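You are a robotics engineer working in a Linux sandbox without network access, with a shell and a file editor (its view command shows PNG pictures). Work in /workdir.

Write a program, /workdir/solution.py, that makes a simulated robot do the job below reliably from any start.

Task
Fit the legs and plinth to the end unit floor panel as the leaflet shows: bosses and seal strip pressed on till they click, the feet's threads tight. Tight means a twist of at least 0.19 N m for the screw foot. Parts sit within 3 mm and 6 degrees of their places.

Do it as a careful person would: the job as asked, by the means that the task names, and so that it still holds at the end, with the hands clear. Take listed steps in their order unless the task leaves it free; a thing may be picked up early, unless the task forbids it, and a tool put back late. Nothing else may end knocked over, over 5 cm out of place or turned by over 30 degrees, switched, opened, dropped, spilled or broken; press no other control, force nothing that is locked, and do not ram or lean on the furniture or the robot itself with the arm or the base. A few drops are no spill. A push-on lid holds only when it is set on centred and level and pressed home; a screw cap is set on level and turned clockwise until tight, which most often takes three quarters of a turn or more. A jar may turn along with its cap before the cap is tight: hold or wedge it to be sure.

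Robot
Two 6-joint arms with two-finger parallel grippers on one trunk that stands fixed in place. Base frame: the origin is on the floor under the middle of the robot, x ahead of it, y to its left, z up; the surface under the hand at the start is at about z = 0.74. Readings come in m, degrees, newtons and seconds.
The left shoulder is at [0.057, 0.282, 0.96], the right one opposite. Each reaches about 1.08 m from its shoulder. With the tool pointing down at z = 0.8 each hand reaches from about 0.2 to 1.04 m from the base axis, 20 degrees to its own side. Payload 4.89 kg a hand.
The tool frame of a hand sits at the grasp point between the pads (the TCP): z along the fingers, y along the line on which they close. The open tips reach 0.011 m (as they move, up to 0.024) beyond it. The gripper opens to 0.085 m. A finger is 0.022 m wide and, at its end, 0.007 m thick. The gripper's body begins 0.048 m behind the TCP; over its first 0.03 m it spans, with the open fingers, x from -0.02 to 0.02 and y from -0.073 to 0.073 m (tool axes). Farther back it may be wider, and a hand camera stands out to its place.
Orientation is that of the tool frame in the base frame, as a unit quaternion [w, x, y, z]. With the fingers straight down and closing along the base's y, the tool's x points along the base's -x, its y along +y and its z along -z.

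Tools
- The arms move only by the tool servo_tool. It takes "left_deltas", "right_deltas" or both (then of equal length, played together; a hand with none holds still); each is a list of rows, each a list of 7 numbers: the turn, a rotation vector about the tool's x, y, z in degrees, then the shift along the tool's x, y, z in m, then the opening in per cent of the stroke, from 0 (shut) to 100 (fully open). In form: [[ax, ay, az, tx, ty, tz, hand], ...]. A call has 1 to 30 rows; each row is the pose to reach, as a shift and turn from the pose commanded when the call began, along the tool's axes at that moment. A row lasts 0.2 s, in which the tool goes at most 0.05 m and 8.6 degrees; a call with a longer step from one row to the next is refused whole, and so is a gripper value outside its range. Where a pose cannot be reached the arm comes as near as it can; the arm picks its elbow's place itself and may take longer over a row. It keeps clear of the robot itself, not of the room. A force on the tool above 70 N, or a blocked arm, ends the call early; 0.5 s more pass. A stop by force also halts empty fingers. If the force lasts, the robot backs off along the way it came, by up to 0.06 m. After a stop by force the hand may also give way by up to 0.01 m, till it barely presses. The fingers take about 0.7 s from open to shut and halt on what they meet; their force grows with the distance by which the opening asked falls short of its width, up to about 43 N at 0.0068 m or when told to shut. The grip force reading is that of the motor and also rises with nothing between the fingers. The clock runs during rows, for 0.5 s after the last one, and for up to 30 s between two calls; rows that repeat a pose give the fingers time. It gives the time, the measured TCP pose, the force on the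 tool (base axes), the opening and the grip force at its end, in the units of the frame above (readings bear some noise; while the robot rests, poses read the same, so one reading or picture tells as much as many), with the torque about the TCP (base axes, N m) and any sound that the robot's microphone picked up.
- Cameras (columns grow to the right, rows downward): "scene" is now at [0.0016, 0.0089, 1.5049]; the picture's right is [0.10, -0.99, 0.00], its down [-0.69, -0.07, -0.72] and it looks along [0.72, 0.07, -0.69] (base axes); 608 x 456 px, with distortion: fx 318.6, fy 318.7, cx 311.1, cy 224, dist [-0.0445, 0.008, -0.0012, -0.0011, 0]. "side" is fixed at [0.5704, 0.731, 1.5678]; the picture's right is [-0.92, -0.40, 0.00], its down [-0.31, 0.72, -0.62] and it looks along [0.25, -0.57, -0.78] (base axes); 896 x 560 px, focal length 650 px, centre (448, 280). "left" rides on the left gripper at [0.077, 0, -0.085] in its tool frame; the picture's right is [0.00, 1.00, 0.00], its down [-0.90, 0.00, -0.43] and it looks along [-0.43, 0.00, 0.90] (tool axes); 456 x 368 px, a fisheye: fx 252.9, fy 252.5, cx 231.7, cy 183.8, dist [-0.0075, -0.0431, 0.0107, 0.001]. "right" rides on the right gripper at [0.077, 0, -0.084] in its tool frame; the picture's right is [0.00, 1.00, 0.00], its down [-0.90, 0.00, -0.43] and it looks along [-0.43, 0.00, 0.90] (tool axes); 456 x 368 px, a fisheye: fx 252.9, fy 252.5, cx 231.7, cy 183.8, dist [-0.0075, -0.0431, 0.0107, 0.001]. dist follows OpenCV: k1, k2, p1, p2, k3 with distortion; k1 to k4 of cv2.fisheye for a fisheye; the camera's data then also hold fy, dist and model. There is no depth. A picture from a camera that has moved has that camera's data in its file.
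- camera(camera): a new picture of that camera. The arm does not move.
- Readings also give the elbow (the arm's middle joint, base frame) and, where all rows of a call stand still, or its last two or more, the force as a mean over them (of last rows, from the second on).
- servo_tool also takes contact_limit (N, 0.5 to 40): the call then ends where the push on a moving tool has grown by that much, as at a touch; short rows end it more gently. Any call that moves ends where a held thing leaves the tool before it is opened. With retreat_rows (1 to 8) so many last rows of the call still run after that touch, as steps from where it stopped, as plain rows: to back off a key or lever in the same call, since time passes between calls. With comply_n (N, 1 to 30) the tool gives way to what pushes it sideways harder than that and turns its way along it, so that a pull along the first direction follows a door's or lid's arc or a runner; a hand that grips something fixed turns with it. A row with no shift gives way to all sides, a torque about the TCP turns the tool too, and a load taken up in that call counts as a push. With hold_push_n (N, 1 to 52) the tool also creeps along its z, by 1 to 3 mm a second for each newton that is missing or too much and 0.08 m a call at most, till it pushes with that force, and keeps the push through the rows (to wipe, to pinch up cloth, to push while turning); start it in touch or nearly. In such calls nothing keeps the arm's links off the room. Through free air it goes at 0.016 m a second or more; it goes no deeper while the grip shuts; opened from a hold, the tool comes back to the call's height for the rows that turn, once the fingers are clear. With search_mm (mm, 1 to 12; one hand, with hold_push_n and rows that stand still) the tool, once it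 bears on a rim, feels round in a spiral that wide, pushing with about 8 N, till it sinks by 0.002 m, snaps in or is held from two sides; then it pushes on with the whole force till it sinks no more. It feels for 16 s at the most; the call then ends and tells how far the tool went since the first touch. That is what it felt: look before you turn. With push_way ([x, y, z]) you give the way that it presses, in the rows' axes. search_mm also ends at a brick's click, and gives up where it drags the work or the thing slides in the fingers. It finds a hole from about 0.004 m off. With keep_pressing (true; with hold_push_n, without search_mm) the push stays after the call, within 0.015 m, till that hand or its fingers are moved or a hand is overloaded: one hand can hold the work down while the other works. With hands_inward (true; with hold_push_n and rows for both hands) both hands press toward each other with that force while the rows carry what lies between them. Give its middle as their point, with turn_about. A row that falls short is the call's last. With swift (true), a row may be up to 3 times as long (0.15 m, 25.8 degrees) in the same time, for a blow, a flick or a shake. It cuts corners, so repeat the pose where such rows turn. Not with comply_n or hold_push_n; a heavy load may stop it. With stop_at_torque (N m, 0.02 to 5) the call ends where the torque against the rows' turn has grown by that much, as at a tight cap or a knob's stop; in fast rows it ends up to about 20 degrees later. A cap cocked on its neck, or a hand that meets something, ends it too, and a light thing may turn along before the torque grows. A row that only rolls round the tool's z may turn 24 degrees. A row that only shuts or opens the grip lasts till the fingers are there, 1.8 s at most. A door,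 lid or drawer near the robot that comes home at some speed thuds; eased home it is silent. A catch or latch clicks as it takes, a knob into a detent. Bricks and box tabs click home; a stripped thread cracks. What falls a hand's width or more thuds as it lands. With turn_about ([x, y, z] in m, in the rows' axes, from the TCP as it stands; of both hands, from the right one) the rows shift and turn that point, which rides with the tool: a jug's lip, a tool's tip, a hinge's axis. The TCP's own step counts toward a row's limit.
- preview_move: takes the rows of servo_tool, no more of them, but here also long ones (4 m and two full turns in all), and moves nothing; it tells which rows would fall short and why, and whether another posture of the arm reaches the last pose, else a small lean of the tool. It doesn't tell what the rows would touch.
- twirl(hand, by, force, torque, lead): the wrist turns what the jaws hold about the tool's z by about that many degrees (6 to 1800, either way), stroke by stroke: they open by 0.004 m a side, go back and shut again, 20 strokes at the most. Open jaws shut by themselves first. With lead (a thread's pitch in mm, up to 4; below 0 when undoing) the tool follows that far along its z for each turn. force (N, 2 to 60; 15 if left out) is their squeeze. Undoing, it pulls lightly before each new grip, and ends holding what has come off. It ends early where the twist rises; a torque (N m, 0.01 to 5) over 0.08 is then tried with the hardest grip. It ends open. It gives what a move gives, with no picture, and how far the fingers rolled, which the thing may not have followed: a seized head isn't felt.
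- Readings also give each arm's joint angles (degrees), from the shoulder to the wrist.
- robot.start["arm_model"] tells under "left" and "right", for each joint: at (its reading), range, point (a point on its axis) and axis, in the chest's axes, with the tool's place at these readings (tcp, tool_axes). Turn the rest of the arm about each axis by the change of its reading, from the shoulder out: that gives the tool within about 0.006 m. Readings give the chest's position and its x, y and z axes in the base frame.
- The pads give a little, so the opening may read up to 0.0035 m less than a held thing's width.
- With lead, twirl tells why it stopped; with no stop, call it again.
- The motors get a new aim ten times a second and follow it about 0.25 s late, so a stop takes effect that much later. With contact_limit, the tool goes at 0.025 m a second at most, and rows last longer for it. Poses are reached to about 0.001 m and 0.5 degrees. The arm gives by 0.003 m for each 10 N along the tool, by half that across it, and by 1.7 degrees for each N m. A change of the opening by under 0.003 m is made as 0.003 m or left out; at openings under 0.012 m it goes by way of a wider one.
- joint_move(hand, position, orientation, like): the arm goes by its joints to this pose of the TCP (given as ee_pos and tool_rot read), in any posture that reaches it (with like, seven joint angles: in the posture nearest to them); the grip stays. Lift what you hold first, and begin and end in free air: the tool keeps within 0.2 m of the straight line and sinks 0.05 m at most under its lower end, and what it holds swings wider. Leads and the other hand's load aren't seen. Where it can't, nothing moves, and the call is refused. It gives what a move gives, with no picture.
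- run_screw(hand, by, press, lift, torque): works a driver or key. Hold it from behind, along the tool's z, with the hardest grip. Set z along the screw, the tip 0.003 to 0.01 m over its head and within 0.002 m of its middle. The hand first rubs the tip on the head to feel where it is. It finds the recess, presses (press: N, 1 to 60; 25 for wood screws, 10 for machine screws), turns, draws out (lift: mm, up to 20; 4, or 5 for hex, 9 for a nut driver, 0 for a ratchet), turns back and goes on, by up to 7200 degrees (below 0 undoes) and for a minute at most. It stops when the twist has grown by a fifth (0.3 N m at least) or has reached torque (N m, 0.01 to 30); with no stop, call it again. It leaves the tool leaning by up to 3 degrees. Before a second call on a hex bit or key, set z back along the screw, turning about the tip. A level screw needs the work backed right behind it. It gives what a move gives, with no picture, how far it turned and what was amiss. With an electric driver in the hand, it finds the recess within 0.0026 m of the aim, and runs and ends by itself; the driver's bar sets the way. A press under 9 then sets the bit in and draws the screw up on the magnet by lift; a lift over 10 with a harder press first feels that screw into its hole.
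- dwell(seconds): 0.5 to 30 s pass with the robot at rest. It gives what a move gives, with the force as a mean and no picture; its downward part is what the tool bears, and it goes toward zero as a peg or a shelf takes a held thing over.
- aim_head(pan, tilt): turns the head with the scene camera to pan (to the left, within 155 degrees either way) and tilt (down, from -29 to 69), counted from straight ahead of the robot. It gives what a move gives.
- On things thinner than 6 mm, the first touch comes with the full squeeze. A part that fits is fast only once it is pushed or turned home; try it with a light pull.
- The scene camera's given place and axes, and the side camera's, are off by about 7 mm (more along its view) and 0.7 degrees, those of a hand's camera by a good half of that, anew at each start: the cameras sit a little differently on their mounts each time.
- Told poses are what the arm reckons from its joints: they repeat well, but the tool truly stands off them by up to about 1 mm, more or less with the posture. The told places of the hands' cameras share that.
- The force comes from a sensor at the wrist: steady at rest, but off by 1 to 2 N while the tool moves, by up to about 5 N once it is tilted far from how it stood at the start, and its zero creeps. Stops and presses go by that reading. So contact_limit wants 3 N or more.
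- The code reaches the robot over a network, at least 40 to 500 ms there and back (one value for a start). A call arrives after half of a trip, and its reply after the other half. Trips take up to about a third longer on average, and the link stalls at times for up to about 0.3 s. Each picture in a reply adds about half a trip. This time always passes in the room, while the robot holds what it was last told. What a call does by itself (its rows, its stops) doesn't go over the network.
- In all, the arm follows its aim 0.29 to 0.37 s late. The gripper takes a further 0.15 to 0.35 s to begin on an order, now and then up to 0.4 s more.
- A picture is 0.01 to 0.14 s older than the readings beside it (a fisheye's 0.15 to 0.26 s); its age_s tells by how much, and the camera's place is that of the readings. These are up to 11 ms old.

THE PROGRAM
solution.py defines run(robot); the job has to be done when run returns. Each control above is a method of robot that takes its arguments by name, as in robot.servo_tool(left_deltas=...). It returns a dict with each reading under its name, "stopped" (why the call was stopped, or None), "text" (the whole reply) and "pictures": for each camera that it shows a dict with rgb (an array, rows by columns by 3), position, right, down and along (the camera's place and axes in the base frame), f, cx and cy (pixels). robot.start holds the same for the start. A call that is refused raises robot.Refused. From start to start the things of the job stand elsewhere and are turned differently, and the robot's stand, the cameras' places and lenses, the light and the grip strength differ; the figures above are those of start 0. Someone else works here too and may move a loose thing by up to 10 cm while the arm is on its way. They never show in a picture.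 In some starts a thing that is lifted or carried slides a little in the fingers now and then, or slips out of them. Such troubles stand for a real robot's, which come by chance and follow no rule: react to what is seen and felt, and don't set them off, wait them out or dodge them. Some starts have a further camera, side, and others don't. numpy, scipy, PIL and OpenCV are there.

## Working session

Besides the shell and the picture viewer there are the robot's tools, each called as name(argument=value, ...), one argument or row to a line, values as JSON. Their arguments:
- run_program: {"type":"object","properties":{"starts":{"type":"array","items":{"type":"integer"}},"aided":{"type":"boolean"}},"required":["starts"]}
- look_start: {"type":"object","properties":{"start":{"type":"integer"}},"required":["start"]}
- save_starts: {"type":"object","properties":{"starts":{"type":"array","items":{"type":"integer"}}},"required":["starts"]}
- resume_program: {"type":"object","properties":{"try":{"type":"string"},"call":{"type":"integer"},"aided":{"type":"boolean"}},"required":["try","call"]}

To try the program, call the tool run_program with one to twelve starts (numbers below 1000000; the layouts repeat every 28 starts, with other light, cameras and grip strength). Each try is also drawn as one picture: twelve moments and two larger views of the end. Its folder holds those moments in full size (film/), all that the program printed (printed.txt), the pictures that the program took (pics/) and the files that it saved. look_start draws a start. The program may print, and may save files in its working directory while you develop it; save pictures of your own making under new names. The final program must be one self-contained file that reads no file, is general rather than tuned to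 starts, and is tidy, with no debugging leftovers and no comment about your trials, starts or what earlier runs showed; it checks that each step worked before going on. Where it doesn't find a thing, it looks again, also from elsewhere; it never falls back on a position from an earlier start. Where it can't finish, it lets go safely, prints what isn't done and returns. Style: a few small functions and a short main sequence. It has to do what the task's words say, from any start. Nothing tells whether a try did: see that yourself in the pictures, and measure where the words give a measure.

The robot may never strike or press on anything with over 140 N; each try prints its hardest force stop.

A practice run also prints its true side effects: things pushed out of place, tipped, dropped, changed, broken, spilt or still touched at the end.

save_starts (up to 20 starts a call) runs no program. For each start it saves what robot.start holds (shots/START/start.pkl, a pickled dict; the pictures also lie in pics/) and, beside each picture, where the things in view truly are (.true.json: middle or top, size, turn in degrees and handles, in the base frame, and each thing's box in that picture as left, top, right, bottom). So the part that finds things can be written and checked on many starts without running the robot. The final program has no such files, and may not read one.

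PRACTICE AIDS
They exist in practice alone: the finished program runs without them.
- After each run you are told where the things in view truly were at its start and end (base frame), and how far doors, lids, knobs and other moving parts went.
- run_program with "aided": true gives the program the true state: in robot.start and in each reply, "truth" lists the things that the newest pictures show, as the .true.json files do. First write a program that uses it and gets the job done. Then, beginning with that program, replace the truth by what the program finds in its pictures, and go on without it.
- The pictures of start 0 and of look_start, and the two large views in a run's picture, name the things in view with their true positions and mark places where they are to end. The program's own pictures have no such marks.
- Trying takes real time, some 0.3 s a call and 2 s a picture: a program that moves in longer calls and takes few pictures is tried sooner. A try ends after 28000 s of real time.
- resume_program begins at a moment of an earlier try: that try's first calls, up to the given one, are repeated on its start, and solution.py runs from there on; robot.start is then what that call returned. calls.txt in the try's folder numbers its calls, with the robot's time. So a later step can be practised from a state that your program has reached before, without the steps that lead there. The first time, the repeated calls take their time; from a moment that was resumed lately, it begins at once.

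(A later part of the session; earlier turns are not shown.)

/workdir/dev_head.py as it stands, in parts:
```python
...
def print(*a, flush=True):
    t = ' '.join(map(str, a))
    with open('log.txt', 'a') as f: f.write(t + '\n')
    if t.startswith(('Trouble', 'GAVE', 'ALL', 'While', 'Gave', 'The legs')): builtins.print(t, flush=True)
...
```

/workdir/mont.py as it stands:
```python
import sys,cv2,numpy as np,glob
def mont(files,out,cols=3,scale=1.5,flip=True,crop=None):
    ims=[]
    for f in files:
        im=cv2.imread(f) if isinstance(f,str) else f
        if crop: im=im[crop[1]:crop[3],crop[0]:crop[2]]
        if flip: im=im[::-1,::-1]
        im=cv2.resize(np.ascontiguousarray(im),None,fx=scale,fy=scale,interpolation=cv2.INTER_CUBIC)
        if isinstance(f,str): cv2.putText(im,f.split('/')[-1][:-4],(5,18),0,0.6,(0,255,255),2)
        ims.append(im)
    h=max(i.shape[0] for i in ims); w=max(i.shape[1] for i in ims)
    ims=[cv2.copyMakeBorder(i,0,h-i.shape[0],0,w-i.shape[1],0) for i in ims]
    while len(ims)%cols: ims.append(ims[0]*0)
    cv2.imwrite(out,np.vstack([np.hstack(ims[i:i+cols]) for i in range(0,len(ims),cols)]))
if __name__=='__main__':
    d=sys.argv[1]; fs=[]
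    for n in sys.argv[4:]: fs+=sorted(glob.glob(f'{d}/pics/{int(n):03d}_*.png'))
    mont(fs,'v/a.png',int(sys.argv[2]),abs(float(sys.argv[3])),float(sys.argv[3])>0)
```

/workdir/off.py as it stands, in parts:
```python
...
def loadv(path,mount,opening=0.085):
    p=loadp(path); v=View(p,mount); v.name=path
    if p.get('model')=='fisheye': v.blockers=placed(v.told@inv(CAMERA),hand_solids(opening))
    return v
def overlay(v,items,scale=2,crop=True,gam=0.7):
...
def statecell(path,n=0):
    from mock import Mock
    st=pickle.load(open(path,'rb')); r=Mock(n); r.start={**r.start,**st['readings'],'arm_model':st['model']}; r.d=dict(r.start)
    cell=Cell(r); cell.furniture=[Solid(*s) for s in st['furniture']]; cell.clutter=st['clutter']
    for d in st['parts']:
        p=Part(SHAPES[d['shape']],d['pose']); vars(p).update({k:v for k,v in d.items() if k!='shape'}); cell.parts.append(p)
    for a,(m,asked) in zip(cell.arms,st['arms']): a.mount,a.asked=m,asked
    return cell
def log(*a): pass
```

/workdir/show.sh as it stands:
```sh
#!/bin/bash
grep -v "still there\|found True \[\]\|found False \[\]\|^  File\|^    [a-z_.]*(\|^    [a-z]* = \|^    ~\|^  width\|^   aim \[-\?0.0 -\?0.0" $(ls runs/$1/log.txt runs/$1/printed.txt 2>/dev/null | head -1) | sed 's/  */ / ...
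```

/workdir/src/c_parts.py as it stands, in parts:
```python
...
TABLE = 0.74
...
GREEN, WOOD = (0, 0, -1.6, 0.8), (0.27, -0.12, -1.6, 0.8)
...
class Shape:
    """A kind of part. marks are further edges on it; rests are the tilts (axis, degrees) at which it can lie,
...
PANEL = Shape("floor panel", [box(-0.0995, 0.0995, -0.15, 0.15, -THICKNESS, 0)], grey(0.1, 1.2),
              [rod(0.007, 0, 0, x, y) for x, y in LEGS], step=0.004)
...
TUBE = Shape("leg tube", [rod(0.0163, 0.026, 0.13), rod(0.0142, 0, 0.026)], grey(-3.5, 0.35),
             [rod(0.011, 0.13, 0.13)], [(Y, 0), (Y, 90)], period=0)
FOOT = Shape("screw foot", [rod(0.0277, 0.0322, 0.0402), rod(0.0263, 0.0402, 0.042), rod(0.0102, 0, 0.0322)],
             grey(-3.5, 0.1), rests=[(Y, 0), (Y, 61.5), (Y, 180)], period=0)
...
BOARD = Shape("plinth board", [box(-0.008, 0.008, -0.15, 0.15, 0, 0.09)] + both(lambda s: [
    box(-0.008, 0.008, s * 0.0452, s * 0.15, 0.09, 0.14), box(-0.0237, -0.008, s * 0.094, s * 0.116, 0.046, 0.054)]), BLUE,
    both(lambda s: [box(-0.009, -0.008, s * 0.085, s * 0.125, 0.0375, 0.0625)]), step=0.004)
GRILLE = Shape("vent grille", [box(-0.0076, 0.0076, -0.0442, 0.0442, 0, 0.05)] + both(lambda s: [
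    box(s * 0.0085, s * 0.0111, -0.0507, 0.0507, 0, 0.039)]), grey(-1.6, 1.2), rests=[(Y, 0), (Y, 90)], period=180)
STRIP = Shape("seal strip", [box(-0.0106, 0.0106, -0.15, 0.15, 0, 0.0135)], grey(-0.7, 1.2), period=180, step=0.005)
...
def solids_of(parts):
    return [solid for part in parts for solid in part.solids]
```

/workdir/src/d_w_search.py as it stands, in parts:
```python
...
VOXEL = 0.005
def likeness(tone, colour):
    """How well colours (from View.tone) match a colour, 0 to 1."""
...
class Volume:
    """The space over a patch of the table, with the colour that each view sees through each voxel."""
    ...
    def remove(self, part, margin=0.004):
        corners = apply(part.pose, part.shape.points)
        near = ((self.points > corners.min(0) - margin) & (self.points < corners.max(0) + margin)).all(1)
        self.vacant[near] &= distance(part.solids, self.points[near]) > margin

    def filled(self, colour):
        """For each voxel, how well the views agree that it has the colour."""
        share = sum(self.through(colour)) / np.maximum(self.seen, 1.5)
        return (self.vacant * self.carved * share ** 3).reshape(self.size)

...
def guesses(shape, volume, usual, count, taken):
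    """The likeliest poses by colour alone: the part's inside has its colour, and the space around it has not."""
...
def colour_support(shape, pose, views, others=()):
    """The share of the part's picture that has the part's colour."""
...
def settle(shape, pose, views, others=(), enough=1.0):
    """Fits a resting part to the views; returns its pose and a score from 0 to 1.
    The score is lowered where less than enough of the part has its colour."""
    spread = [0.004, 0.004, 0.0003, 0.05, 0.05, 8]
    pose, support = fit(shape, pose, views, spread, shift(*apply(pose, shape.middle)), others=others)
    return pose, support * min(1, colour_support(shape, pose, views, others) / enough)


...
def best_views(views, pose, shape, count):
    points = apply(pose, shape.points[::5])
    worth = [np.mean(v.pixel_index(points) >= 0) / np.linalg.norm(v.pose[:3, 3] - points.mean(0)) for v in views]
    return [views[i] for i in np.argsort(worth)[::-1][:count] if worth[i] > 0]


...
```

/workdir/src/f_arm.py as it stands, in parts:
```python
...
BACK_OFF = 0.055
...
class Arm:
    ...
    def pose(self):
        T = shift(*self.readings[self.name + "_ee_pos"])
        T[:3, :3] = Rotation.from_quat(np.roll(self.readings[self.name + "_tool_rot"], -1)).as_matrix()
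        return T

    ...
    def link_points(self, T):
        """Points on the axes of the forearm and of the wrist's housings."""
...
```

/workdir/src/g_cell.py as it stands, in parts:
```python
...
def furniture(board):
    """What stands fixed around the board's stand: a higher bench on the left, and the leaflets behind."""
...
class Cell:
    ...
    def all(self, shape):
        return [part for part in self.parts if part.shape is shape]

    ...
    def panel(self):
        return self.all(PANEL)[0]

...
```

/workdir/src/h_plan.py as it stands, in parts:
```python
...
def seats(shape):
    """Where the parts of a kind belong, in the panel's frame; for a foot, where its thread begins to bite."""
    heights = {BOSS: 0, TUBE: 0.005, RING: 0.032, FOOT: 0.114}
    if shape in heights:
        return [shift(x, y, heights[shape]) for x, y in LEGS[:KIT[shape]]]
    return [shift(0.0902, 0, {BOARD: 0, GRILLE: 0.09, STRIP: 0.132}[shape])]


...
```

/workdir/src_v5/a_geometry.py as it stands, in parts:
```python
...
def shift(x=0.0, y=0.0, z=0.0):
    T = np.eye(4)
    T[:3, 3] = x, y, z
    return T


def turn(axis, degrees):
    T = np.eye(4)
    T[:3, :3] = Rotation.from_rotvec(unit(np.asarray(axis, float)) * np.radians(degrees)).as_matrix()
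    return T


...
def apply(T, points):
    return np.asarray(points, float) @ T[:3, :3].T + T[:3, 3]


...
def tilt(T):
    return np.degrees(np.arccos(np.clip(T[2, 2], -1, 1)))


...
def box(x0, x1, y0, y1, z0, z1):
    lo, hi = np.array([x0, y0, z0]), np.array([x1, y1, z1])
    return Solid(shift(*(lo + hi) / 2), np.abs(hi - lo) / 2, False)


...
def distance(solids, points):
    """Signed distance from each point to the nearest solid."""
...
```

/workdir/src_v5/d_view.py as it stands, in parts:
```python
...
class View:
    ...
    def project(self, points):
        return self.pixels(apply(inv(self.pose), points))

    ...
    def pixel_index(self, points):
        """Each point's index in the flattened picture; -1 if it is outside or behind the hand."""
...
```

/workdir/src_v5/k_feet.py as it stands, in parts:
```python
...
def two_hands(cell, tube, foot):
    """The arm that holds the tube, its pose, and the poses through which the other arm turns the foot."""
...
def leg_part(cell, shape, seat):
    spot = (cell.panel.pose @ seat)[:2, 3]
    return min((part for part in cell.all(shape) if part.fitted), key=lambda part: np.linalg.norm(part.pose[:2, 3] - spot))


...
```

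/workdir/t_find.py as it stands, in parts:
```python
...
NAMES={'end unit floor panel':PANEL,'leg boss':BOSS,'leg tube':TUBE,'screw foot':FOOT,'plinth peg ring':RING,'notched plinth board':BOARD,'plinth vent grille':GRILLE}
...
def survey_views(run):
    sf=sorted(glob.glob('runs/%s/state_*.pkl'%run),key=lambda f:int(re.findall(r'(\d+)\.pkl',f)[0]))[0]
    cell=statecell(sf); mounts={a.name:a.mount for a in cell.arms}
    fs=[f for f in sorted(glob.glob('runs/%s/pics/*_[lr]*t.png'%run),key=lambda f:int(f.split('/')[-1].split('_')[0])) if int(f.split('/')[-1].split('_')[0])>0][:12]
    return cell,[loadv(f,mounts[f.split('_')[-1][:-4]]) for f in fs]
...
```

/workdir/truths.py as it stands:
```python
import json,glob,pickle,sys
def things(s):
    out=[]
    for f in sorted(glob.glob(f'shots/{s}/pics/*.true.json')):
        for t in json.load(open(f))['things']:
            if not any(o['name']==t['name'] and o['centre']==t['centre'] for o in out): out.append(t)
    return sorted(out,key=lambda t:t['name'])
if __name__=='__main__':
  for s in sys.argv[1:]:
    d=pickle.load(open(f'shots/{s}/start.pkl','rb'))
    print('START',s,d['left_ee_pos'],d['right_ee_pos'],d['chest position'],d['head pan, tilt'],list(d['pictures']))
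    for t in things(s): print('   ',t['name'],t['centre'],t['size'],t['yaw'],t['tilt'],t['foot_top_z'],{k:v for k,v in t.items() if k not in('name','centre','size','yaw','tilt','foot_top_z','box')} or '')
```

View /workdir/runs/029_start65/film/11_1591s.png

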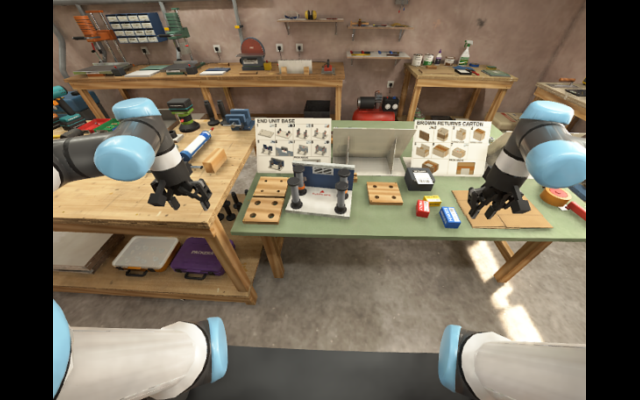

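```bash
cd /workdir; for s in 61 67 69; do echo "=== $s"; ./show.sh 029_start$s 210 | grep -n "met something" -B7 | head -30; done
```

```text
=== 61
119- left 6.2 sank 2.9 [0.9 0.1 3.0]
120- left 3.4 sank 2.8 [1.3 0 2.3]
121- left 0.6 sank 0.2 [1.6 -0.5 2.6]
122-== saved screw in screw foot 1 step 18 call 355 t 683.0
123- holder left lean 59 heading -68 gap 5.1 turner lean 30 n 4
124- k60 assembly 0.71 [0.6 -0.1 0.3 0 0 -0.2] | true [ 0.1 0.1 -1. ] yaw 0 tilt 0/0
125- #360 699s servo_tool {'contact_limit': 8} stopped in row 3 (left hand): the arm was blocked (forearm on something outside); the commanded pose is now the measured one the left forearm leant on something, up to
126:Trouble: the left hand met something on its way in
--
143- #399 764s servo_tool {} hardest press of base, trunk or arm so far: 69 N / stops so far: 1
144- holder left lean 59 heading -68 gap 5.1 turner lean 30 n 4
145- #402 784s servo_tool {} hardest press of base, trunk or arm so far: 69 N / stops so far: 1
146- #403 788s servo_tool {} hardest press of base, trunk or arm so far: 69 N / stops so far: 1
147- k61 assembly 0.71 [0.4 -0.4 0.4 0 0 -0.2] | true [-0.1 0.3 -1.1] yaw 0 tilt 0/0
148- #406 790s servo_tool {} hardest press of base, trunk or arm so far: 69 N / stops so far: 1
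149- #407 793s servo_tool {'contact_limit': 8} stopped in row 3 (left hand): the arm was blocked (forearm on something outside); the commanded pose is now the measured one the left forearm leant on something, up to
150:Trouble: the left hand met something on its way in
--
167- #446 858s servo_tool {} hardest press of base, trunk or arm so far: 73 N / stops so far: 2
168- holder left lean 59 heading -68 gap 5.1 turner lean 30 n 4
169- #449 877s servo_tool {} hardest press of base, trunk or arm so far: 73 N / stops so far: 2
170- #450 881s servo_tool {} hardest press of base, trunk or arm so far: 73 N / stops so far: 2
171- k62 assembly 0.71 [0.6 -0.6 0.3 0 0 -0.2] | true [-0.2 0.4 -1. ] yaw 0 tilt 0/0
172- #453 884s servo_tool {} hardest press of base, trunk or arm so far: 73 N / stops so far: 2
173- #454 887s servo_tool {'contact_limit': 8} stopped in row 3 (left hand): the arm was blocked (forearm on something outside); the commanded pose is now the measured one the left forearm leant on something, up to
174:Trouble: the left hand met something on its way in
--
191- #493 952s servo_tool {} hardest press of base, trunk or arm so far: 73 N / stops so far: 3
192- holder left lean 59 heading -68 gap 5.1 turner lean 30 n 4
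193- #496 971s servo_tool {} hardest press of base, trunk or arm so far: 73 N / stops so far: 3
=== 67
124- left 6.2 sank 3.1 [1.3 0.7 3.2]
125- left 3.4 sank 2.7 [1.2 0.3 3.1]
126- left 0.6 sank 0.5 [0.7 0.2 2.8]
127-== saved screw in screw foot 1 step 18 call 376 t 756.4
128- holder left lean 59 heading -71 gap 4.2 turner lean 45 n 7
129- k64 assembly 0.71 [0 -0.3 0.3 -0.1 0 -0.2] | true [-0.8 -0.6 -0.5] yaw 0 tilt 0/0
130- #381 775s servo_tool {'contact_limit': 8} stopped in row 3 (left hand): the arm was blocked (forearm on something outside); the commanded pose is now the measured one the left forearm leant on something, up to
131:Trouble: the left hand met something on its way in
--
148- #420 842s servo_tool {} hardest press of base, trunk or arm so far: 59 N / stops so far: 1
149- holder left lean 59 heading -72 gap 4.2 turner lean 45 n 7
150- #423 864s servo_tool {} hardest press of base, trunk or arm so far: 59 N / stops so far: 1
151- #424 868s servo_tool {} hardest press of base, trunk or arm so far: 59 N / stops so far: 1
152- k65 assembly 0.72 [0.7 -0.5 1.0 0 0 0] | true [-1. -0.6 -0.6] yaw 0 tilt 0/0
153- #427 871s servo_tool {} hardest press of base, trunk or arm so far: 59 N / stops so far: 1
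154- #428 874s servo_tool {'contact_limit': 8} stopped in row 3 (left hand): the arm was blocked; the commanded pose is now the measured one the left forearm leant on something, up to 71 N / hardest press of base, 
155:Trouble: the left hand met something on its way in
--
172- #467 941s servo_tool {} hardest press of base, trunk or arm so far: 64 N / stops so far: 2
173- holder left lean 59 heading -72 gap 4.2 turner lean 45 n 7
174- #470 963s servo_tool {} hardest press of base, trunk or arm so far: 64 N / stops so far: 2
175- #471 967s servo_tool {} hardest press of base, trunk or arm so far: 64 N / stops so far: 2
176- k66 assembly 0.71 [0.7 -0.5 0.9 0 0 0] | true [-0.9 -0.7 -0.6] yaw 0 tilt 0/0
177- #474 970s servo_tool {} hardest press of base, trunk or arm so far: 64 N / stops so far: 2
178- #475 972s servo_tool {'contact_limit': 8} the left forearm leant on something, up to 68 N / hardest press of base, trunk or arm so far: 65 N / stops so far: 2
179:Trouble: the left hand met something on its way in
--
196- #514 1039s servo_tool {} hardest press of base, trunk or arm so far: 65 N / stops so far: 2
197- holder left lean 59 heading -72 gap 4.2 turner lean 45 n 7
198- #517 1061s servo_tool {} hardest press of base, trunk or arm so far: 65 N / stops so far: 2
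=== 69
148- left 3.6 sank 2.3 [1.9 -1.9 2.6]
149- left 1.8 sank 1.8 [1.7 -1.5 3.1]
150- left 0 sank 0.7 [1.2 -1.0 1.6]
151-== saved screw in screw foot 1 step 18 call 473 t 947.5
152- holder left lean 60 heading -69 gap 3.2 turner lean 44 n 6
153- k72 assembly 0.66 [-0.1 -2.3 0.4 0 -0.1 -0.4] | true [ 0.5 1.4 -0.2] yaw 0 tilt 0/0
154- #478 968s servo_tool {'contact_limit': 8} the left forearm leant on something, up to 48 N / hardest press of base, trunk or arm so far: 48 N
155:Trouble: the left hand met something on its way in
--
172- #517 1040s servo_tool {} hardest press of base, trunk or arm so far: 50 N
173- holder left lean 59 heading -69 gap 3.2 turner lean 45 n 6
174- #520 1064s servo_tool {} hardest press of base, trunk or arm so far: 50 N
175- #521 1068s servo_tool {} hardest press of base, trunk or arm so far: 50 N
176- k73 assembly 0.67 [-0.4 -1.0 0.7 0 0 -0.2] | true [ 0.7 1.1 -0.3] yaw 0 tilt 0/0
177- #524 1071s servo_tool {} hardest press of base, trunk or arm so far: 50 N
178- #525 1074s servo_tool {'contact_limit': 8} the left forearm leant on something, up to 37 N / hardest press of base, trunk or arm so far: 50 N
179:Trouble: the left hand met something on its way in
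--
196- #564 1145s servo_tool {} hardest press of base, trunk or arm so far: 50 N
197- holder left lean 59 heading -69 gap 3.2 turner lean 45 n 6
198- #567 1169s servo_tool {} hardest press of base, trunk or arm so far: 50 N
199- #568 1173s servo_tool {} hardest press of base, trunk or arm so far: 50 N
200- k74 assembly 0.66 [-0.2 -1.1 0.7 0 0 -0.2] | true [ 0.6 1.1 -0.4] yaw 0 tilt 0/0
201- #571 1176s servo_tool {} hardest press of base, trunk or arm so far: 50 N
202- #572 1179s servo_tool {'contact_limit': 8} the left forearm leant on something, up to 49 N / hardest press of base, trunk or arm so far: 50 N
203:Trouble: the left hand met something on its way in
--
220- #611 1252s servo_tool {} hardest press of base, trunk or arm so far: 50 N
221- holder left lean 59 heading -69 gap 3.2 turner lean 45 n 6
222- #614 1275s servo_tool {} hardest press of base, trunk or arm so far: 50 N
```

```bash
cd /workdir; export OMP_NUM_THREADS=1; cat > t_a2.py <<'EOF'
from off import *
import re
def state(run,label):
    for l in open('runs/%s/log.txt'%run):
        if l.startswith('== saved '+label): return statecell('runs/%s/state_%s.pkl'%(run,re.search(r'call (\d+)',l)[1]))
if __name__=='__main__':
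  for s in (61,67,69,57,59,60,62,65,66):
    cell=state('029_start%d'%s,'screw in screw foot 1'); seat=seats(FOOT)[0]
    tube,foot=leg_part(cell,TUBE,seat),leg_part(cell,FOOT,seat); y0=cell.furniture[0].pose[1,3]-0.27
    arm,T,poses=two_hands(cell,tube,foot)
    for b in (BACK_OFF,0.02,0):
        L=arm.link_points(T@shift(z=-b)); d=distance(cell.furniture,L); print(s,arm.name,b,'lean %d'%(180-tilt(T)),'axis gap %.0f at %d'%(1000*d.min(),d.argmin()),'end',(L[11]-[0,y0,0]).round(3),'cap',(L[12]-[0,y0,0]).round(3),'elbow',(L[0]-[0,y0,0]).round(2))
EOF
python3 t_a2.py
```

```text
61 left 0.055 lean 59 axis gap 90 at 11 end [0.621 0.585 0.97 ] cap [0.618 0.605 0.97 ] elbow [0.36 0.55 1.26]
61 left 0.02 lean 59 axis gap 67 at 11 end [0.639 0.561 0.947] cap [0.638 0.581 0.947] elbow [0.38 0.54 1.24]
61 left 0 lean 59 axis gap 54 at 11 end [0.65  0.548 0.934] cap [0.649 0.568 0.934] elbow [0.39 0.54 1.23]
67 left 0.055 lean 59 axis gap 93 at 11 end [0.644 0.581 0.973] cap [0.64  0.601 0.973] elbow [0.37 0.53 1.25]
67 left 0.02 lean 59 axis gap 69 at 11 end [0.66  0.557 0.949] cap [0.657 0.577 0.949] elbow [0.39 0.52 1.23]
67 left 0 lean 59 axis gap 55 at 11 end [0.669 0.544 0.935] cap [0.667 0.564 0.935] elbow [0.4  0.51 1.22]
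69 left 0.055 lean 60 axis gap 99 at 11 end [0.608 0.573 0.979] cap [0.602 0.592 0.979] elbow [0.35 0.5  1.26]
69 left 0.02 lean 60 axis gap 74 at 11 end [0.624 0.55  0.954] cap [0.62  0.57  0.954] elbow [0.37 0.49 1.24]
69 left 0 lean 60 axis gap 60 at 11 end [0.634 0.538 0.94 ] cap [0.63  0.557 0.94 ] elbow [0.38 0.49 1.23]
57 right 0.055 lean 52 axis gap 334 at 25 end [ 0.682 -0.138  0.981] cap [ 0.688 -0.158  0.981] elbow [ 0.38 -0.23  1.22]
57 right 0.02 lean 52 axis gap 324 at 25 end [ 0.698 -0.114  0.959] cap [ 0.704 -0.133  0.959] elbow [ 0.4  -0.21  1.19]
57 right 0 lean 52 axis gap 319 at 25 end [ 0.707 -0.099  0.946] cap [ 0.714 -0.118  0.946] elbow [ 0.41 -0.2   1.18]
59 right 0.055 lean 51 axis gap 329 at 25 end [ 0.698 -0.189  0.98 ] cap [ 0.705 -0.208  0.98 ] elbow [ 0.39 -0.3   1.2 ]
59 right 0.02 lean 51 axis gap 318 at 25 end [ 0.714 -0.164  0.958] cap [ 0.721 -0.183  0.958] elbow [ 0.41 -0.29  1.17]
59 right 0 lean 51 axis gap 312 at 25 end [ 0.723 -0.15   0.945] cap [ 0.73  -0.168  0.945] elbow [ 0.41 -0.28  1.15]
60 left 0.055 lean 59 axis gap 104 at 11 end [0.595 0.549 0.984] cap [0.588 0.568 0.984] elbow [0.34 0.46 1.27]
60 left 0.02 lean 59 axis gap 79 at 11 end [0.612 0.527 0.959] cap [0.606 0.547 0.959] elbow [0.36 0.46 1.25]
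60 left 0 lean 59 axis gap 65 at 12 end [0.622 0.515 0.945] cap [0.617 0.534 0.945] elbow [0.37 0.45 1.24]
62 right 0.055 lean 52 axis gap 338 at 25 end [ 0.687 -0.155  0.978] cap [ 0.693 -0.173  0.978] elbow [ 0.39 -0.26  1.21]
62 right 0.02 lean 52 axis gap 326 at 25 end [ 0.703 -0.13   0.955] cap [ 0.71  -0.149  0.955] elbow [ 0.4  -0.24  1.18]
62 right 0 lean 52 axis gap 320 at 25 end [ 0.713 -0.116  0.942] cap [ 0.72  -0.135  0.942] elbow [ 0.41 -0.23  1.16]
65 left 0.055 lean 59 axis gap 102 at 11 end [0.656 0.586 0.982] cap [0.652 0.606 0.982] elbow [0.37 0.53 1.24]
65 left 0.02 lean 59 axis gap 77 at 11 end [0.67  0.562 0.957] cap [0.667 0.582 0.957] elbow [0.39 0.52 1.23]
65 left 0 lean 59 axis gap 63 at 11 end [0.678 0.548 0.943] cap [0.676 0.568 0.943] elbow [0.4  0.51 1.21]
66 left 0.055 lean 60 axis gap 104 at 11 end [0.634 0.537 0.984] cap [0.628 0.556 0.984] elbow [0.36 0.46 1.25]
66 left 0.02 lean 60 axis gap 79 at 12 end [0.649 0.514 0.959] cap [0.644 0.533 0.959] elbow [0.38 0.45 1.23]
66 left 0 lean 60 axis gap 65 at 12 end [0.658 0.501 0.945] cap [0.654 0.52  0.945] elbow [0.39 0.44 1.22]
```

```bash
cd /workdir; ls runs/029_start67/pics/000*; ls runs/029_start67/film; ./show.sh 029_start61 250 | tail -50 | grep -v "hardest press of base, trunk or arm so far: [0-9]* N / stops so far: [0-9]$" | head -30; ./show.sh 029_start61 200 | sed -n 95,122p
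```

```text
runs/029_start67/pics/000_left.json
runs/029_start67/pics/000_left.png
runs/029_start67/pics/000_right.json
runs/029_start67/pics/000_right.png
runs/029_start67/pics/000_scene.json
runs/029_start67/pics/000_scene.png
runs/029_start67/pics/000_side.json
runs/029_start67/pics/000_side.png
00_0s.png
01_38s.png
02_101s.png
03_125s.png
04_178s.png
05_276s.png
06_384s.png
07_546s.png
08_748s.png
09_877s.png
10_1029s.png
11_1176s.png
 holder left lean 59 heading -68 gap 5.1 turner lean 30 n 4
 k63 assembly 0.70 [0.5 -0.2 0.6 0 0 -0.2] | true [-0.2 0.2 -1.2] yaw 0 tilt 0/0
 #501 981s servo_tool {'contact_limit': 8} stopped in row 3 (left hand): the arm was blocked (forearm on something outside); the commanded pose is now the measured one the left forearm leant on something, up to 65 N / hardest press of base, trunk or 
Trouble: the left hand met something on its way in
 holder left lean 59 heading -68 gap 5.1 turner lean 30 n 4
 k64 assembly 0.57 [0.8 -0.2 0.4 0 0 -0.1] | true [-0.6 0.1 -1.1] yaw -0 tilt 0/0
 #548 1074s servo_tool {'contact_limit': 8} stopped in row 3 (left hand): the arm was blocked (forearm on something outside); the commanded pose is now the measured one the left forearm leant on something, up to 77 N / hardest press of base, trunk or
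Trouble: the left hand met something on its way in
GAVE UP the left hand met something on its way in
 touch [-0.2 -0.7 -0.8] [-0.7 -0.6 0.5]
 home 0 False [-0.1 0.1 0] [-0.7 0 5.8]
 after k49 0.79 [ 0.4 0.3 -0.9 0.1 -0.1 0. ] | true [-1.1 1.2 -0.4] yaw 0 tilt 0/0 t=523
== saved fit vent grille step 15 call 274 t 523.2
k50 reach seal strip right cost 1.2 lean 19 score 0.93 moved [-0.4 1.6 0.2 0 0 0] at [634.3 21.4 740.4] 
 k51 held 0.88 [-3.7 0.2 0 -0.3 0 -0.1] 
 k52 assembly 0.78 [-0.5 0.4 0.1 0 0 0.2] | true [ 0.7 0.1 -0.7] yaw -0 tilt 0/0
 k[53] board 0.81 [88.5 1.5 -0.2 -0.1 0 -0.4] | true [ 0.9 -1. -0.3] yaw 0 tilt 0/0
 touch [-0.7 0.3 -0.6] [0.2 0.8 1.9]
 home 0 False [1.1 0 -0.2] [-3.0 -0.1 29.9]
 #294 560s servo_tool {'hold_push_n': 30, 'push_way': [0.35, 0.0, 0.94]} heard: snap
 home 2 True [0.5 2.5 -0.1] [0.7 1.3 29.7]
 after k54 0.90 [-0.5 -0.5 -1.3 -0.1 -0. -0.1] t=566
== saved fit seal strip step 16 call 299 t 566.3
k55 reach screw foot right cost 0.4 lean 19 score 0.67 moved [0.4 0.2 -0.1 0 0 0] at [780.7 -201.3 740.8] | true [ 0.3 -0.7 -0.8] tilt 0/0
 k56 held 0.70 [-0.6 0.4 0 -0.4 0.3 0] | true [-0.4 -1. -0.7] tilt 1/0
 k57 assembly 0.73 [0.1 -0.4 0 0 0 -0.2] | true [ 0.6 0.5 -0.7] yaw -0 tilt 0/0
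 touch [0.5 -0.2 0.3] [0 0.3 1.6]
 home 0 False [-0.1 0 -0.1] [-0.3 0 4.2]
 after k58 0.76 [-0.1 0.2 0.5 -0.1 -0. 0. ] | true [ 0.1 -0.1 -0.8] tilt 0/0 t=599
== saved fit screw foot 1 step 17 call 318 t 599.3
 run down left 43 lean 0
 k59 assembly 0.77 [-0.1 0.6 0 0 -0.1 0.1] | true [ 0.6 -0.1 -0.7] yaw -0 tilt 0/0
 left 9.0 sank 2.6 [1.2 -1.0 2.8]
 left 6.2 sank 2.9 [0.9 0.1 3.0]
 left 3.4 sank 2.8 [1.3 0 2.3]
 left 0.6 sank 0.2 [1.6 -0.5 2.6]
== saved screw in screw foot 1 step 18 call 355 t 683.0
```

```bash
cd /workdir; export OMP_NUM_THREADS=1; cat > t_a3.py <<'EOF'
from t_find import *
cell,views=survey_views('029_start67'); y0=cell.furniture[0].pose[1,3]-0.27
B=Shape('b',[box(.515,1.3,y0+.52,y0+1.0,.84,.88)],None,step=0.01)
ims=[overlay(v,[(B,np.eye(4))],scale=1.2,crop=False) for v in views[1:7]]
cv2.imwrite('v/a.png',np.vstack([np.hstack(ims[i:i+3]) for i in (0,3)]))
v=loadv('runs/029_start67/pics/000_side.png',np.eye(4)); cv2.imwrite('v/b.png',overlay(v,[(B,np.eye(4))],scale=1.2,crop=False))
EOF
python3 t_a3.py
```

```text
(no output)
```

View /workdir/v/a.png

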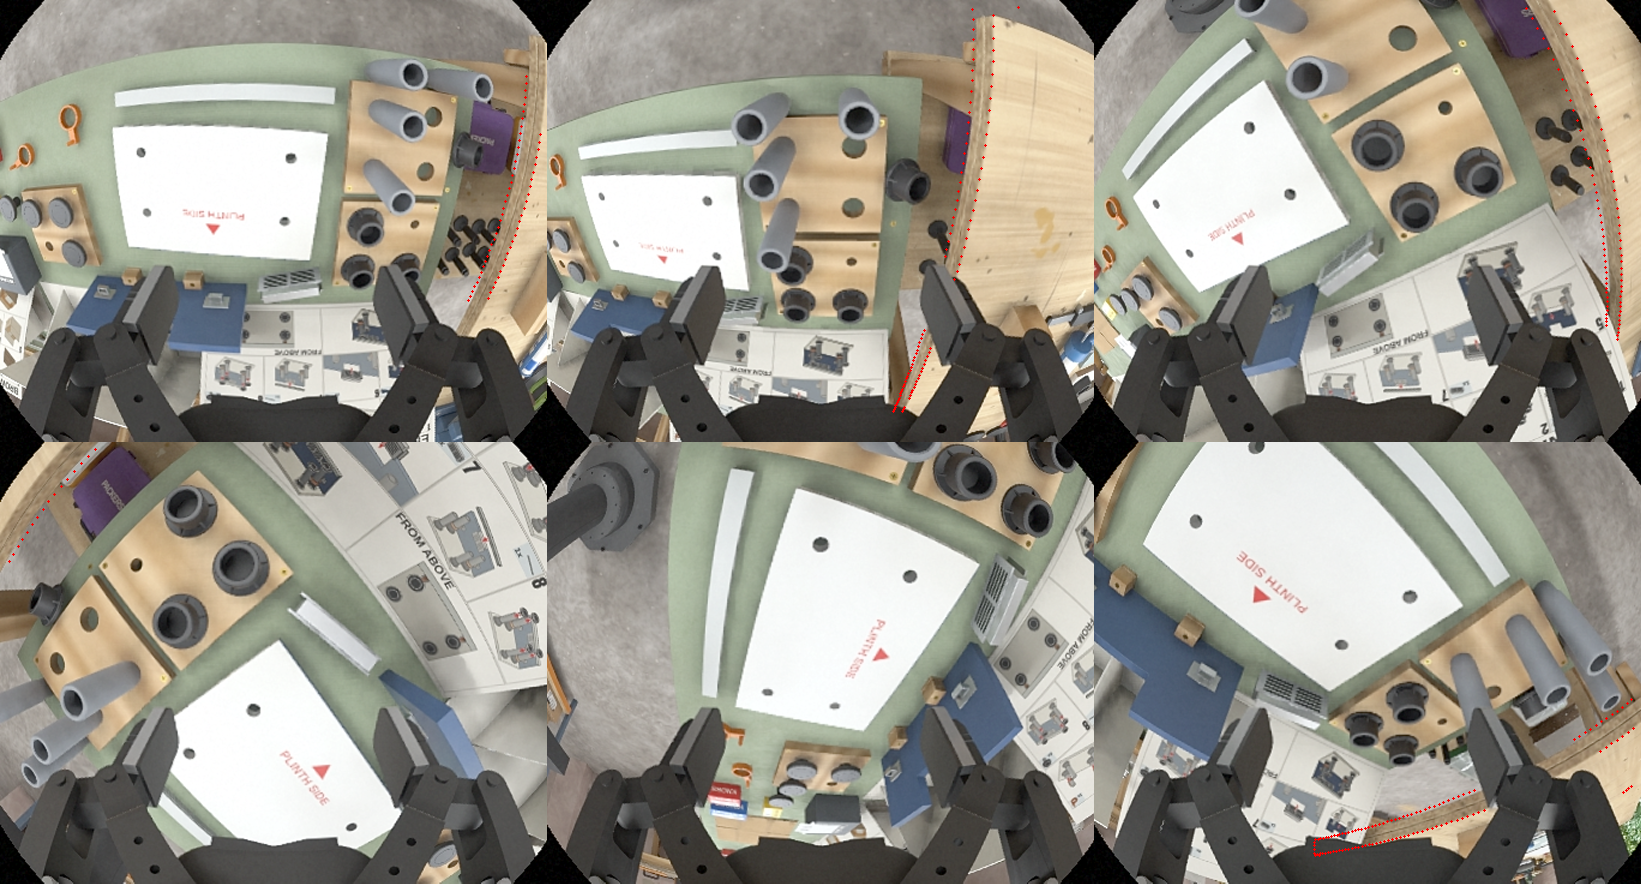

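View /workdir/v/b.png

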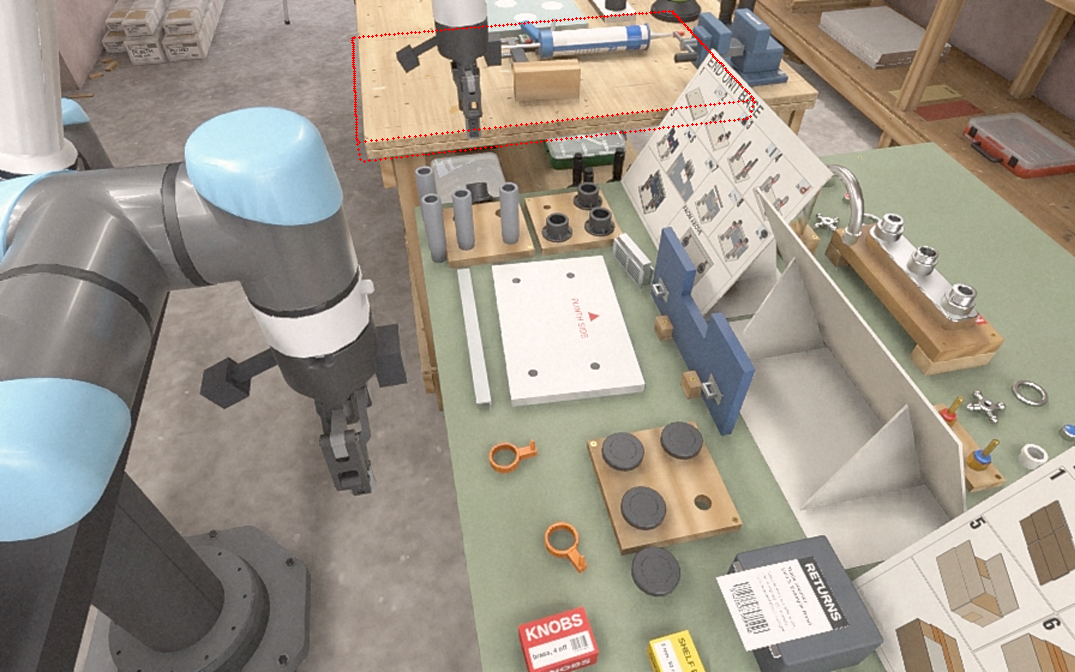

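```bash
cd /workdir; grep -c "leant" runs/029_*/log.txt runs/028_*/printed.txt runs/027*/printed.txt; grep -h -o "the [a-z ]* leant on [a-z ]*" runs/029_*/log.txt | sort | uniq -c; for s in 57 59 60 62 65 66 70; do echo == $s; grep "holder\|run down" runs/029_start$s/log.txt | uniq | tr '\n' '|'; echo; done; grep "holder\|run down" runs/028_start50/printed.txt | tr '\n' '|'; for s in 60 68 71; do echo == $s; grep -m1 -B14 -A14 "Trouble: no" runs/029_start$s/log.txt | grep "found\|Trouble" | cut -c1-600; head -7 runs/029_start$s/log.txt | cut -c1-900; done
```

```text
runs/029_start57/log.txt:0
runs/029_start59/log.txt:0
runs/029_start60/log.txt:20
runs/029_start61/log.txt:7
runs/029_start62/log.txt:0
runs/029_start65/log.txt:21
runs/029_start66/log.txt:7
runs/029_start67/log.txt:11
runs/029_start68/log.txt:0
runs/029_start69/log.txt:15
runs/029_start70/log.txt:0
runs/029_start71/log.txt:1
runs/028_start44/printed.txt:0
runs/028_start50/printed.txt:0
runs/027_start8/printed.txt:0
      8 the commanded pose is now the measured one the left forearm leant on something
     13 the commanded pose is now the measured one the right forearm leant on something
     55 the left forearm leant on something
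      6 the right forearm leant on something
== 57
  run down left 43 lean 0|  holder right lean 52 heading 66 gap 3.8 turner lean 29 n 5|  run down right 43 lean 0|  holder right lean 60 heading 68 gap 8.5 turner lean 44 n 5|  run down left 43 lean 0|  holder left lean 75 heading -13 gap 16.7 turner lean 0 n 43|  run down left 43 lean 0|  holder left lean 75 heading -28 gap 16.7 turner lean 0 n 43|
== 59
  run down left 43 lean 0|  holder right lean 51 heading 67 gap 3.8 turner lean 30 n 5|  run down right 43 lean 0|  holder right lean 66 heading 68 gap 8.6 turner lean 15 n 9|  run down left 43 lean 0|  holder left lean 75 heading -12 gap 16.7 turner lean 14 n 19|  run down left 43 lean 0|  holder left lean 75 heading -27 gap 16.7 turner lean 0 n 43|
== 60
  run down left 43 lean 0|  holder left lean 59 heading -67 gap 5.1 turner lean 55 n 6|  run down left 43 lean 0|  holder right lean 75 heading 65 gap 9.5 turner lean 0 n 43|
== 62
  run down left 43 lean 0|  holder right lean 52 heading 64 gap 3.8 turner lean 29 n 5|  run down right 43 lean 0|  holder right lean 67 heading 64 gap 9.1 turner lean 15 n 6|  run down left 43 lean 0|  holder left lean 75 heading -15 gap 16.7 turner lean 14 n 21|  run down left 43 lean 0|  holder left lean 75 heading -30 gap 16.7 turner lean 0 n 43|
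== 65
  run down left 43 lean 0|  holder left lean 59 heading -74 gap 4.2 turner lean 45 n 8|  run down right 43 lean 0|  holder right lean 75 heading 58 gap 9.5 turner lean 15 n 19|  run down left 43 lean 0|  holder left lean 75 heading -6 gap 16.7 turner lean 14 n 15|  run down left 43 lean 0|  holder left lean 75 heading -21 gap 16.7 turner lean 0 n 43|
== 66
  run down left 43 lean 0|  holder left lean 60 heading -70 gap 5.3 turner lean 55 n 6|  run down left 21 lean 14|  holder right lean 74 heading 62 gap 9.4 turner lean 14 n 21|  holder right lean 75 heading 62 gap 9.4 turner lean 15 n 21|
== 70
  run down left 18 lean 29|
  run down left 43 lean 0|  holder right lean 67 heading 112 gap 7.5 turner lean 0 n 13|  run down left 43 lean 0|  holder left lean 66 heading -112 gap 7.1 turner lean 15 n 6|  run down right 19 lean 44|  holder right lean 52 heading 80 gap 11.9 turner lean 45 n 4|  run down left 43 lean 0|  holder left lean 52 heading -96 gap 11.9 turner lean 54 n 4|== 60
Trouble: no leg tube was found that a hand can bring to its place
  found True []
  found True []
  found True []
  found True [('plinth board', np.float64(0.66), [0.983, 0.05, 0.745], 0)]
  found True [('leg boss', np.float64(0.79), [0.936, 0.467, 0.758], 0), ('leg boss', np.float64(0.78), [0.854, 0.467, 0.758], 0), ('leg boss', np.float64(0.78), [0.763, 0.38, 0.758], 0), ('screw foot', np.float64(0.74), [0.811, -0.261, 0.74], 0), ('leg boss', np.float64(0.76), [0.936, 0.384, 0.758], 0), ('peg ring', np.float64(0.75), [0.735, -0.16, 0.74], 0), ('peg ring', np.float64(0.77), [0.662, -0.038, 0.741], 0), ('screw foot', np.float64(0.78), [0.715, -0.249, 0.74], 0), ('screw foot', np.float64(0.68), [0.862, -0.05, 0.74], 0), ('screw foot', np.float64(0.72), [0.963, -0.235, 0.74], 0), ('leg tube', np.float64(0.73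), [0.86, 0.53, 0.74], 0), ('leg tube', np.float64(0.74), [0.684, 0.383, 0.74], 0), ('leg tube', np.float64(0.76), [0.631, 0.442, 0.74], 0)]
  found True [('seal strip', np.float64(0.88), [0.633, 0.198, 0.74], 0), ('vent grille', np.float64(0.7), [0.978, 0.273, 0.74], 0)]
  found False []
  found False [('leg tube', np.float64(0.53), [1.027, -0.224, 0.756], 90)]
  found False []
== saved find the parts step 1 call 39 t 62.9
== 68
Trouble: no leg tube was found that a hand can bring to its place
  found True []
  found True []
  found True []
  found True [('plinth board', np.float64(0.74), [0.983, 0.049, 0.745], 0)]
  found True [('screw foot', np.float64(0.81), [0.779, -0.289, 0.74], 0), ('screw foot', np.float64(0.79), [0.906, -0.198, 0.74], 0), ('screw foot', np.float64(0.76), [0.663, -0.106, 0.741], 0), ('leg boss', np.float64(0.77), [0.854, 0.383, 0.758], 0), ('screw foot', np.float64(0.73), [0.855, -0.063, 0.74], 0), ('leg boss', np.float64(0.73), [0.936, 0.383, 0.757], 0), ('leg boss', np.float64(0.73), [0.936, 0.467, 0.757], 0), ('peg ring', np.float64(0.83), [0.756, -0.039, 0.741], 0), ('leg boss', np.float64(0.69), [0.81, 0.489, 0.758], 0), ('leg tube', np.float64(0.77), [0.766, 0.383, 0.739], 0), ('leg tube', np.float64(0.74), [0.661, 0.329, 0.739], 0), ('leg tube', np.float64(0.71), [0.627, 0.472, 0.74], 0), ('peg ring', np.float64(0.8), [0.683, -0.198, 0.741], 0)]
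  found True [('seal strip', np.float64(0.8), [0.65, 0.128, 0.74], 0), ('vent grille', np.float64(0.7), [0.961, 0.279, 0.739], 0)]
  found False []
  found False [('leg tube', np.float64(0.61), [1.028, -0.225, 0.756], 90)]
  found False []
== saved find the parts step 1 call 39 t 63.5
== 71
Trouble: no vent grille was found that a hand can bring to its place
  found True []
  found True []
  found True []
  found False []
  found False []
  found False [('vent grille', np.float64(0.49), [0.706, -0.025, 0.769], 90)]
Trouble: no vent grille was found that a hand can bring to its place
  found True [('plinth board', np.float64(0.74), [0.983, -0.15, 0.746], 0)]
  found True [('leg tube', np.float64(0.75), [0.618, 0.187, 0.74], 0), ('screw foot', np.float64(0.78), [0.833, -0.483, 0.74], 0), ('screw foot', np.float64(0.78), [0.824, -0.397, 0.74], 0), ('leg tube', np.float64(0.73), [0.621, 0.269, 0.74], 0), ('screw foot', np.float64(0.72), [0.916, -0.247, 0.74], 0), ('peg ring', np.float64(0.82), [0.703, -0.264, 0.741], 0), ('screw foot', np.float64(0.81), [0.684, -0.444, 0.74], 0), ('leg boss', np.float64(0.75), [0.759, 0.316, 0.752], 26), ('peg ring', np.float64(0.81), [0.721, -0.354, 0.74], 0), ('leg tube', np.float64(0.78), [0.684, 0.184, 0.74], 0), ('leg boss', np.float64(0.67), [0.951, 0.316, 0.753], 26), ('leg boss', np.float64(0.8), [0.854, 0.184, 0.758], 0), ('leg boss', np.float64(0.77), [0.936, 0.184, 0.758], 0), ('leg tube', np.float64(0.78), [0.766, 0.184, 0.74], 0)]
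  found True [('seal strip', np.float64(0.9), [0.656, -0.013, 0.74], 0)]
  found False []
  found False []
  found False [('vent grille', np.float64(0.5), [0.998, -0.343, 0.769], 90)]
== saved find the parts step 1 call 39 t 63.8
```

```bash
cd /workdir; export OMP_NUM_THREADS=1; cat > t_miss.py <<'EOF'
from t_find import *
ims=[]
for arg in sys.argv[1:]:
    run,name,x,y=arg.split(':'); cell,views=survey_views('029_start'+run); st=int(run)%28
    t=min([t for t in things(st) if name in t['name']],key=lambda t:np.hypot(t['centre'][0]-float(x),t['centre'][1]-float(y))); sh=NAMES[t['name']]
    T=shift(*t['centre'][:2],TABLE)@turn(Z,t['yaw']+90); known=[p for p in cell.parts if p.shape in (PANEL,BOARD) or sh is GRILLE and p.shape not in (GRILLE,STRIP)]
    y=cell.panel.pose[1,3]; vol=Volume(views,(0.595,y-0.5),(1.05,y+0.44))
    for p in known: vol.remove(p)
    f=vol.filled(sh.colour)
    def val(P):
        c=np.round((P-vol.origin)/VOXEL).astype(int); c=c[(c>=0).all(1)&(c<f.shape).all(1)]; return '%.2f'%f[tuple(c.T)].mean()
    vs=best_views(views,T,sh,4); o=solids_of(known)
    print(arg,'inside',val(apply(T,sh.inside)),'around',val(apply(T,sh.around)),'settle %.2f col %.2f'%(settle(sh,T,vs,o)[1],colour_support(sh,T,vs,o)))
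    gs=guesses(sh,vol,True,40,o+cell.furniture); print('  ranks',[(i,g[:2,3].round(3).tolist()) for i,g in enumerate(gs) if np.linalg.norm(g[:2,3]-T[:2,3])<0.03],len(gs))
    row=[]
    for v in views:
        i=v.pixel_index(apply(T,sh.inside))
        if (i>=0).mean()<.3: continue
        tn=v.tone.reshape(-1,3)[i[i>=0]]; print('   ',v.name[-14:],np.percentile(tn,(10,50,90),axis=0).round(2).tolist(),'%.2f green %.2f'%(likeness(tn,sh.colour).mean(),likeness(tn,GREEN).mean()))
        im=overlay(v,[(sh,T)],scale=2,crop=False); c=(v.project(apply(T,[sh.middle]))[0]*2).astype(int).clip(0,[900,730]); row.append(np.pad(im,((100,100),(100,100),(0,0)))[c[1]:c[1]+200,c[0]:c[0]+200])
    ims.append(np.hstack((row+[row[0]*0]*8)[:8]))
cv2.imwrite('v/a.png',np.vstack(ims))
EOF
python3 t_miss.py 60:tube:0.74:0.53 68:tube:0.69:0.53 71:grille:0:0
```

```text
60:tube:0.74:0.53 inside 0.28 around 0.13 settle 0.48 col 0.61
  ranks [(0, [0.76, 0.55]), (12, [0.72, 0.53])] 40
    s/009_left.png [[0.02, 0.26, -0.39], [0.02, 0.31, -0.04], [0.06, 0.32, 0.12]] 0.57 green 0.03
    s/013_left.png [[0.02, 0.24, -0.48], [0.04, 0.27, -0.14], [0.08, 0.3, 0.12]] 0.83 green 0.02
    s/020_left.png [[0.01, 0.29, -0.28], [0.02, 0.32, 0.03], [0.05, 0.33, 0.31]] 0.43 green 0.02
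    s/028_left.png [[0.02, 0.27, -0.5], [0.03, 0.32, 0.08], [0.04, 0.33, 0.24]] 0.48 green 0.01
    /044_right.png [[0.02, 0.27, -0.24], [0.03, 0.3, 0.07], [0.06, 0.31, 0.23]] 0.55 green 0.00
68:tube:0.69:0.53 inside 0.27 around 0.14 settle 0.46 col 0.64
  ranks [(7, [0.705, 0.536]), (17, [0.675, 0.521])] 36
    s/009_left.png [[0.02, 0.29, -0.55], [0.04, 0.31, -0.19], [0.06, 0.33, -0.05]] 0.61 green 0.02
    s/013_left.png [[0.02, 0.21, -1.68], [0.05, 0.28, -0.37], [0.1, 0.31, -0.01]] 0.86 green 0.04
    s/020_left.png [[0.02, 0.25, -0.41], [0.03, 0.32, 0.07], [0.08, 0.34, 0.34]] 0.54 green 0.01
    s/028_left.png [[0.02, 0.29, -0.59], [0.04, 0.32, -0.08], [0.06, 0.33, 0.1]] 0.50 green 0.01
    /044_right.png [[0.02, 0.3, -0.15], [0.03, 0.32, 0.09], [0.06, 0.33, 0.23]] 0.44 green 0.00
71:grille:0:0 inside 0.12 around 0.04 settle 0.36 col 0.54
  ranks [(12, [0.975, 0.078]), (13, [0.97, 0.078])] 28
    s/010_left.png [[0.05, 0.14, -0.61], [0.06, 0.17, -0.09], [0.09, 0.19, 0.03]] 0.99 green 0.19
    s/014_left.png [[0.05, 0.13, -0.74], [0.06, 0.17, -0.18], [0.08, 0.2, 0.14]] 0.98 green 0.23
    s/017_left.png [[0.1, -0.07, -1.07], [0.11, -0.03, -0.55], [0.13, -0.0, -0.36]] 0.10 green 0.77
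    s/021_left.png [[0.06, 0.21, 0.5], [0.08, 0.22, 0.58], [0.08, 0.22, 0.61]] 1.00 green 0.02
    s/025_left.png [[0.11, -0.09, -1.17], [0.12, -0.05, -0.54], [0.14, -0.03, -0.41]] 0.06 green 0.74
    s/029_left.png [[0.06, 0.13, -0.92], [0.08, 0.17, -0.32], [0.1, 0.2, 0.03]] 1.00 green 0.27
    /034_right.png [[0.02, 0.13, -1.0], [0.04, 0.15, -0.81], [0.05, 0.17, -0.65]] 1.00 green 0.62
    /045_right.png [[0.04, 0.11, -0.85], [0.07, 0.15, -0.48], [0.12, 0.19, -0.2]] 0.97 green 0.38
    /049_right.png [[0.04, 0.11, -1.1], [0.07, 0.17, -0.46], [0.09, 0.19, -0.08]] 0.99 green 0.40
```

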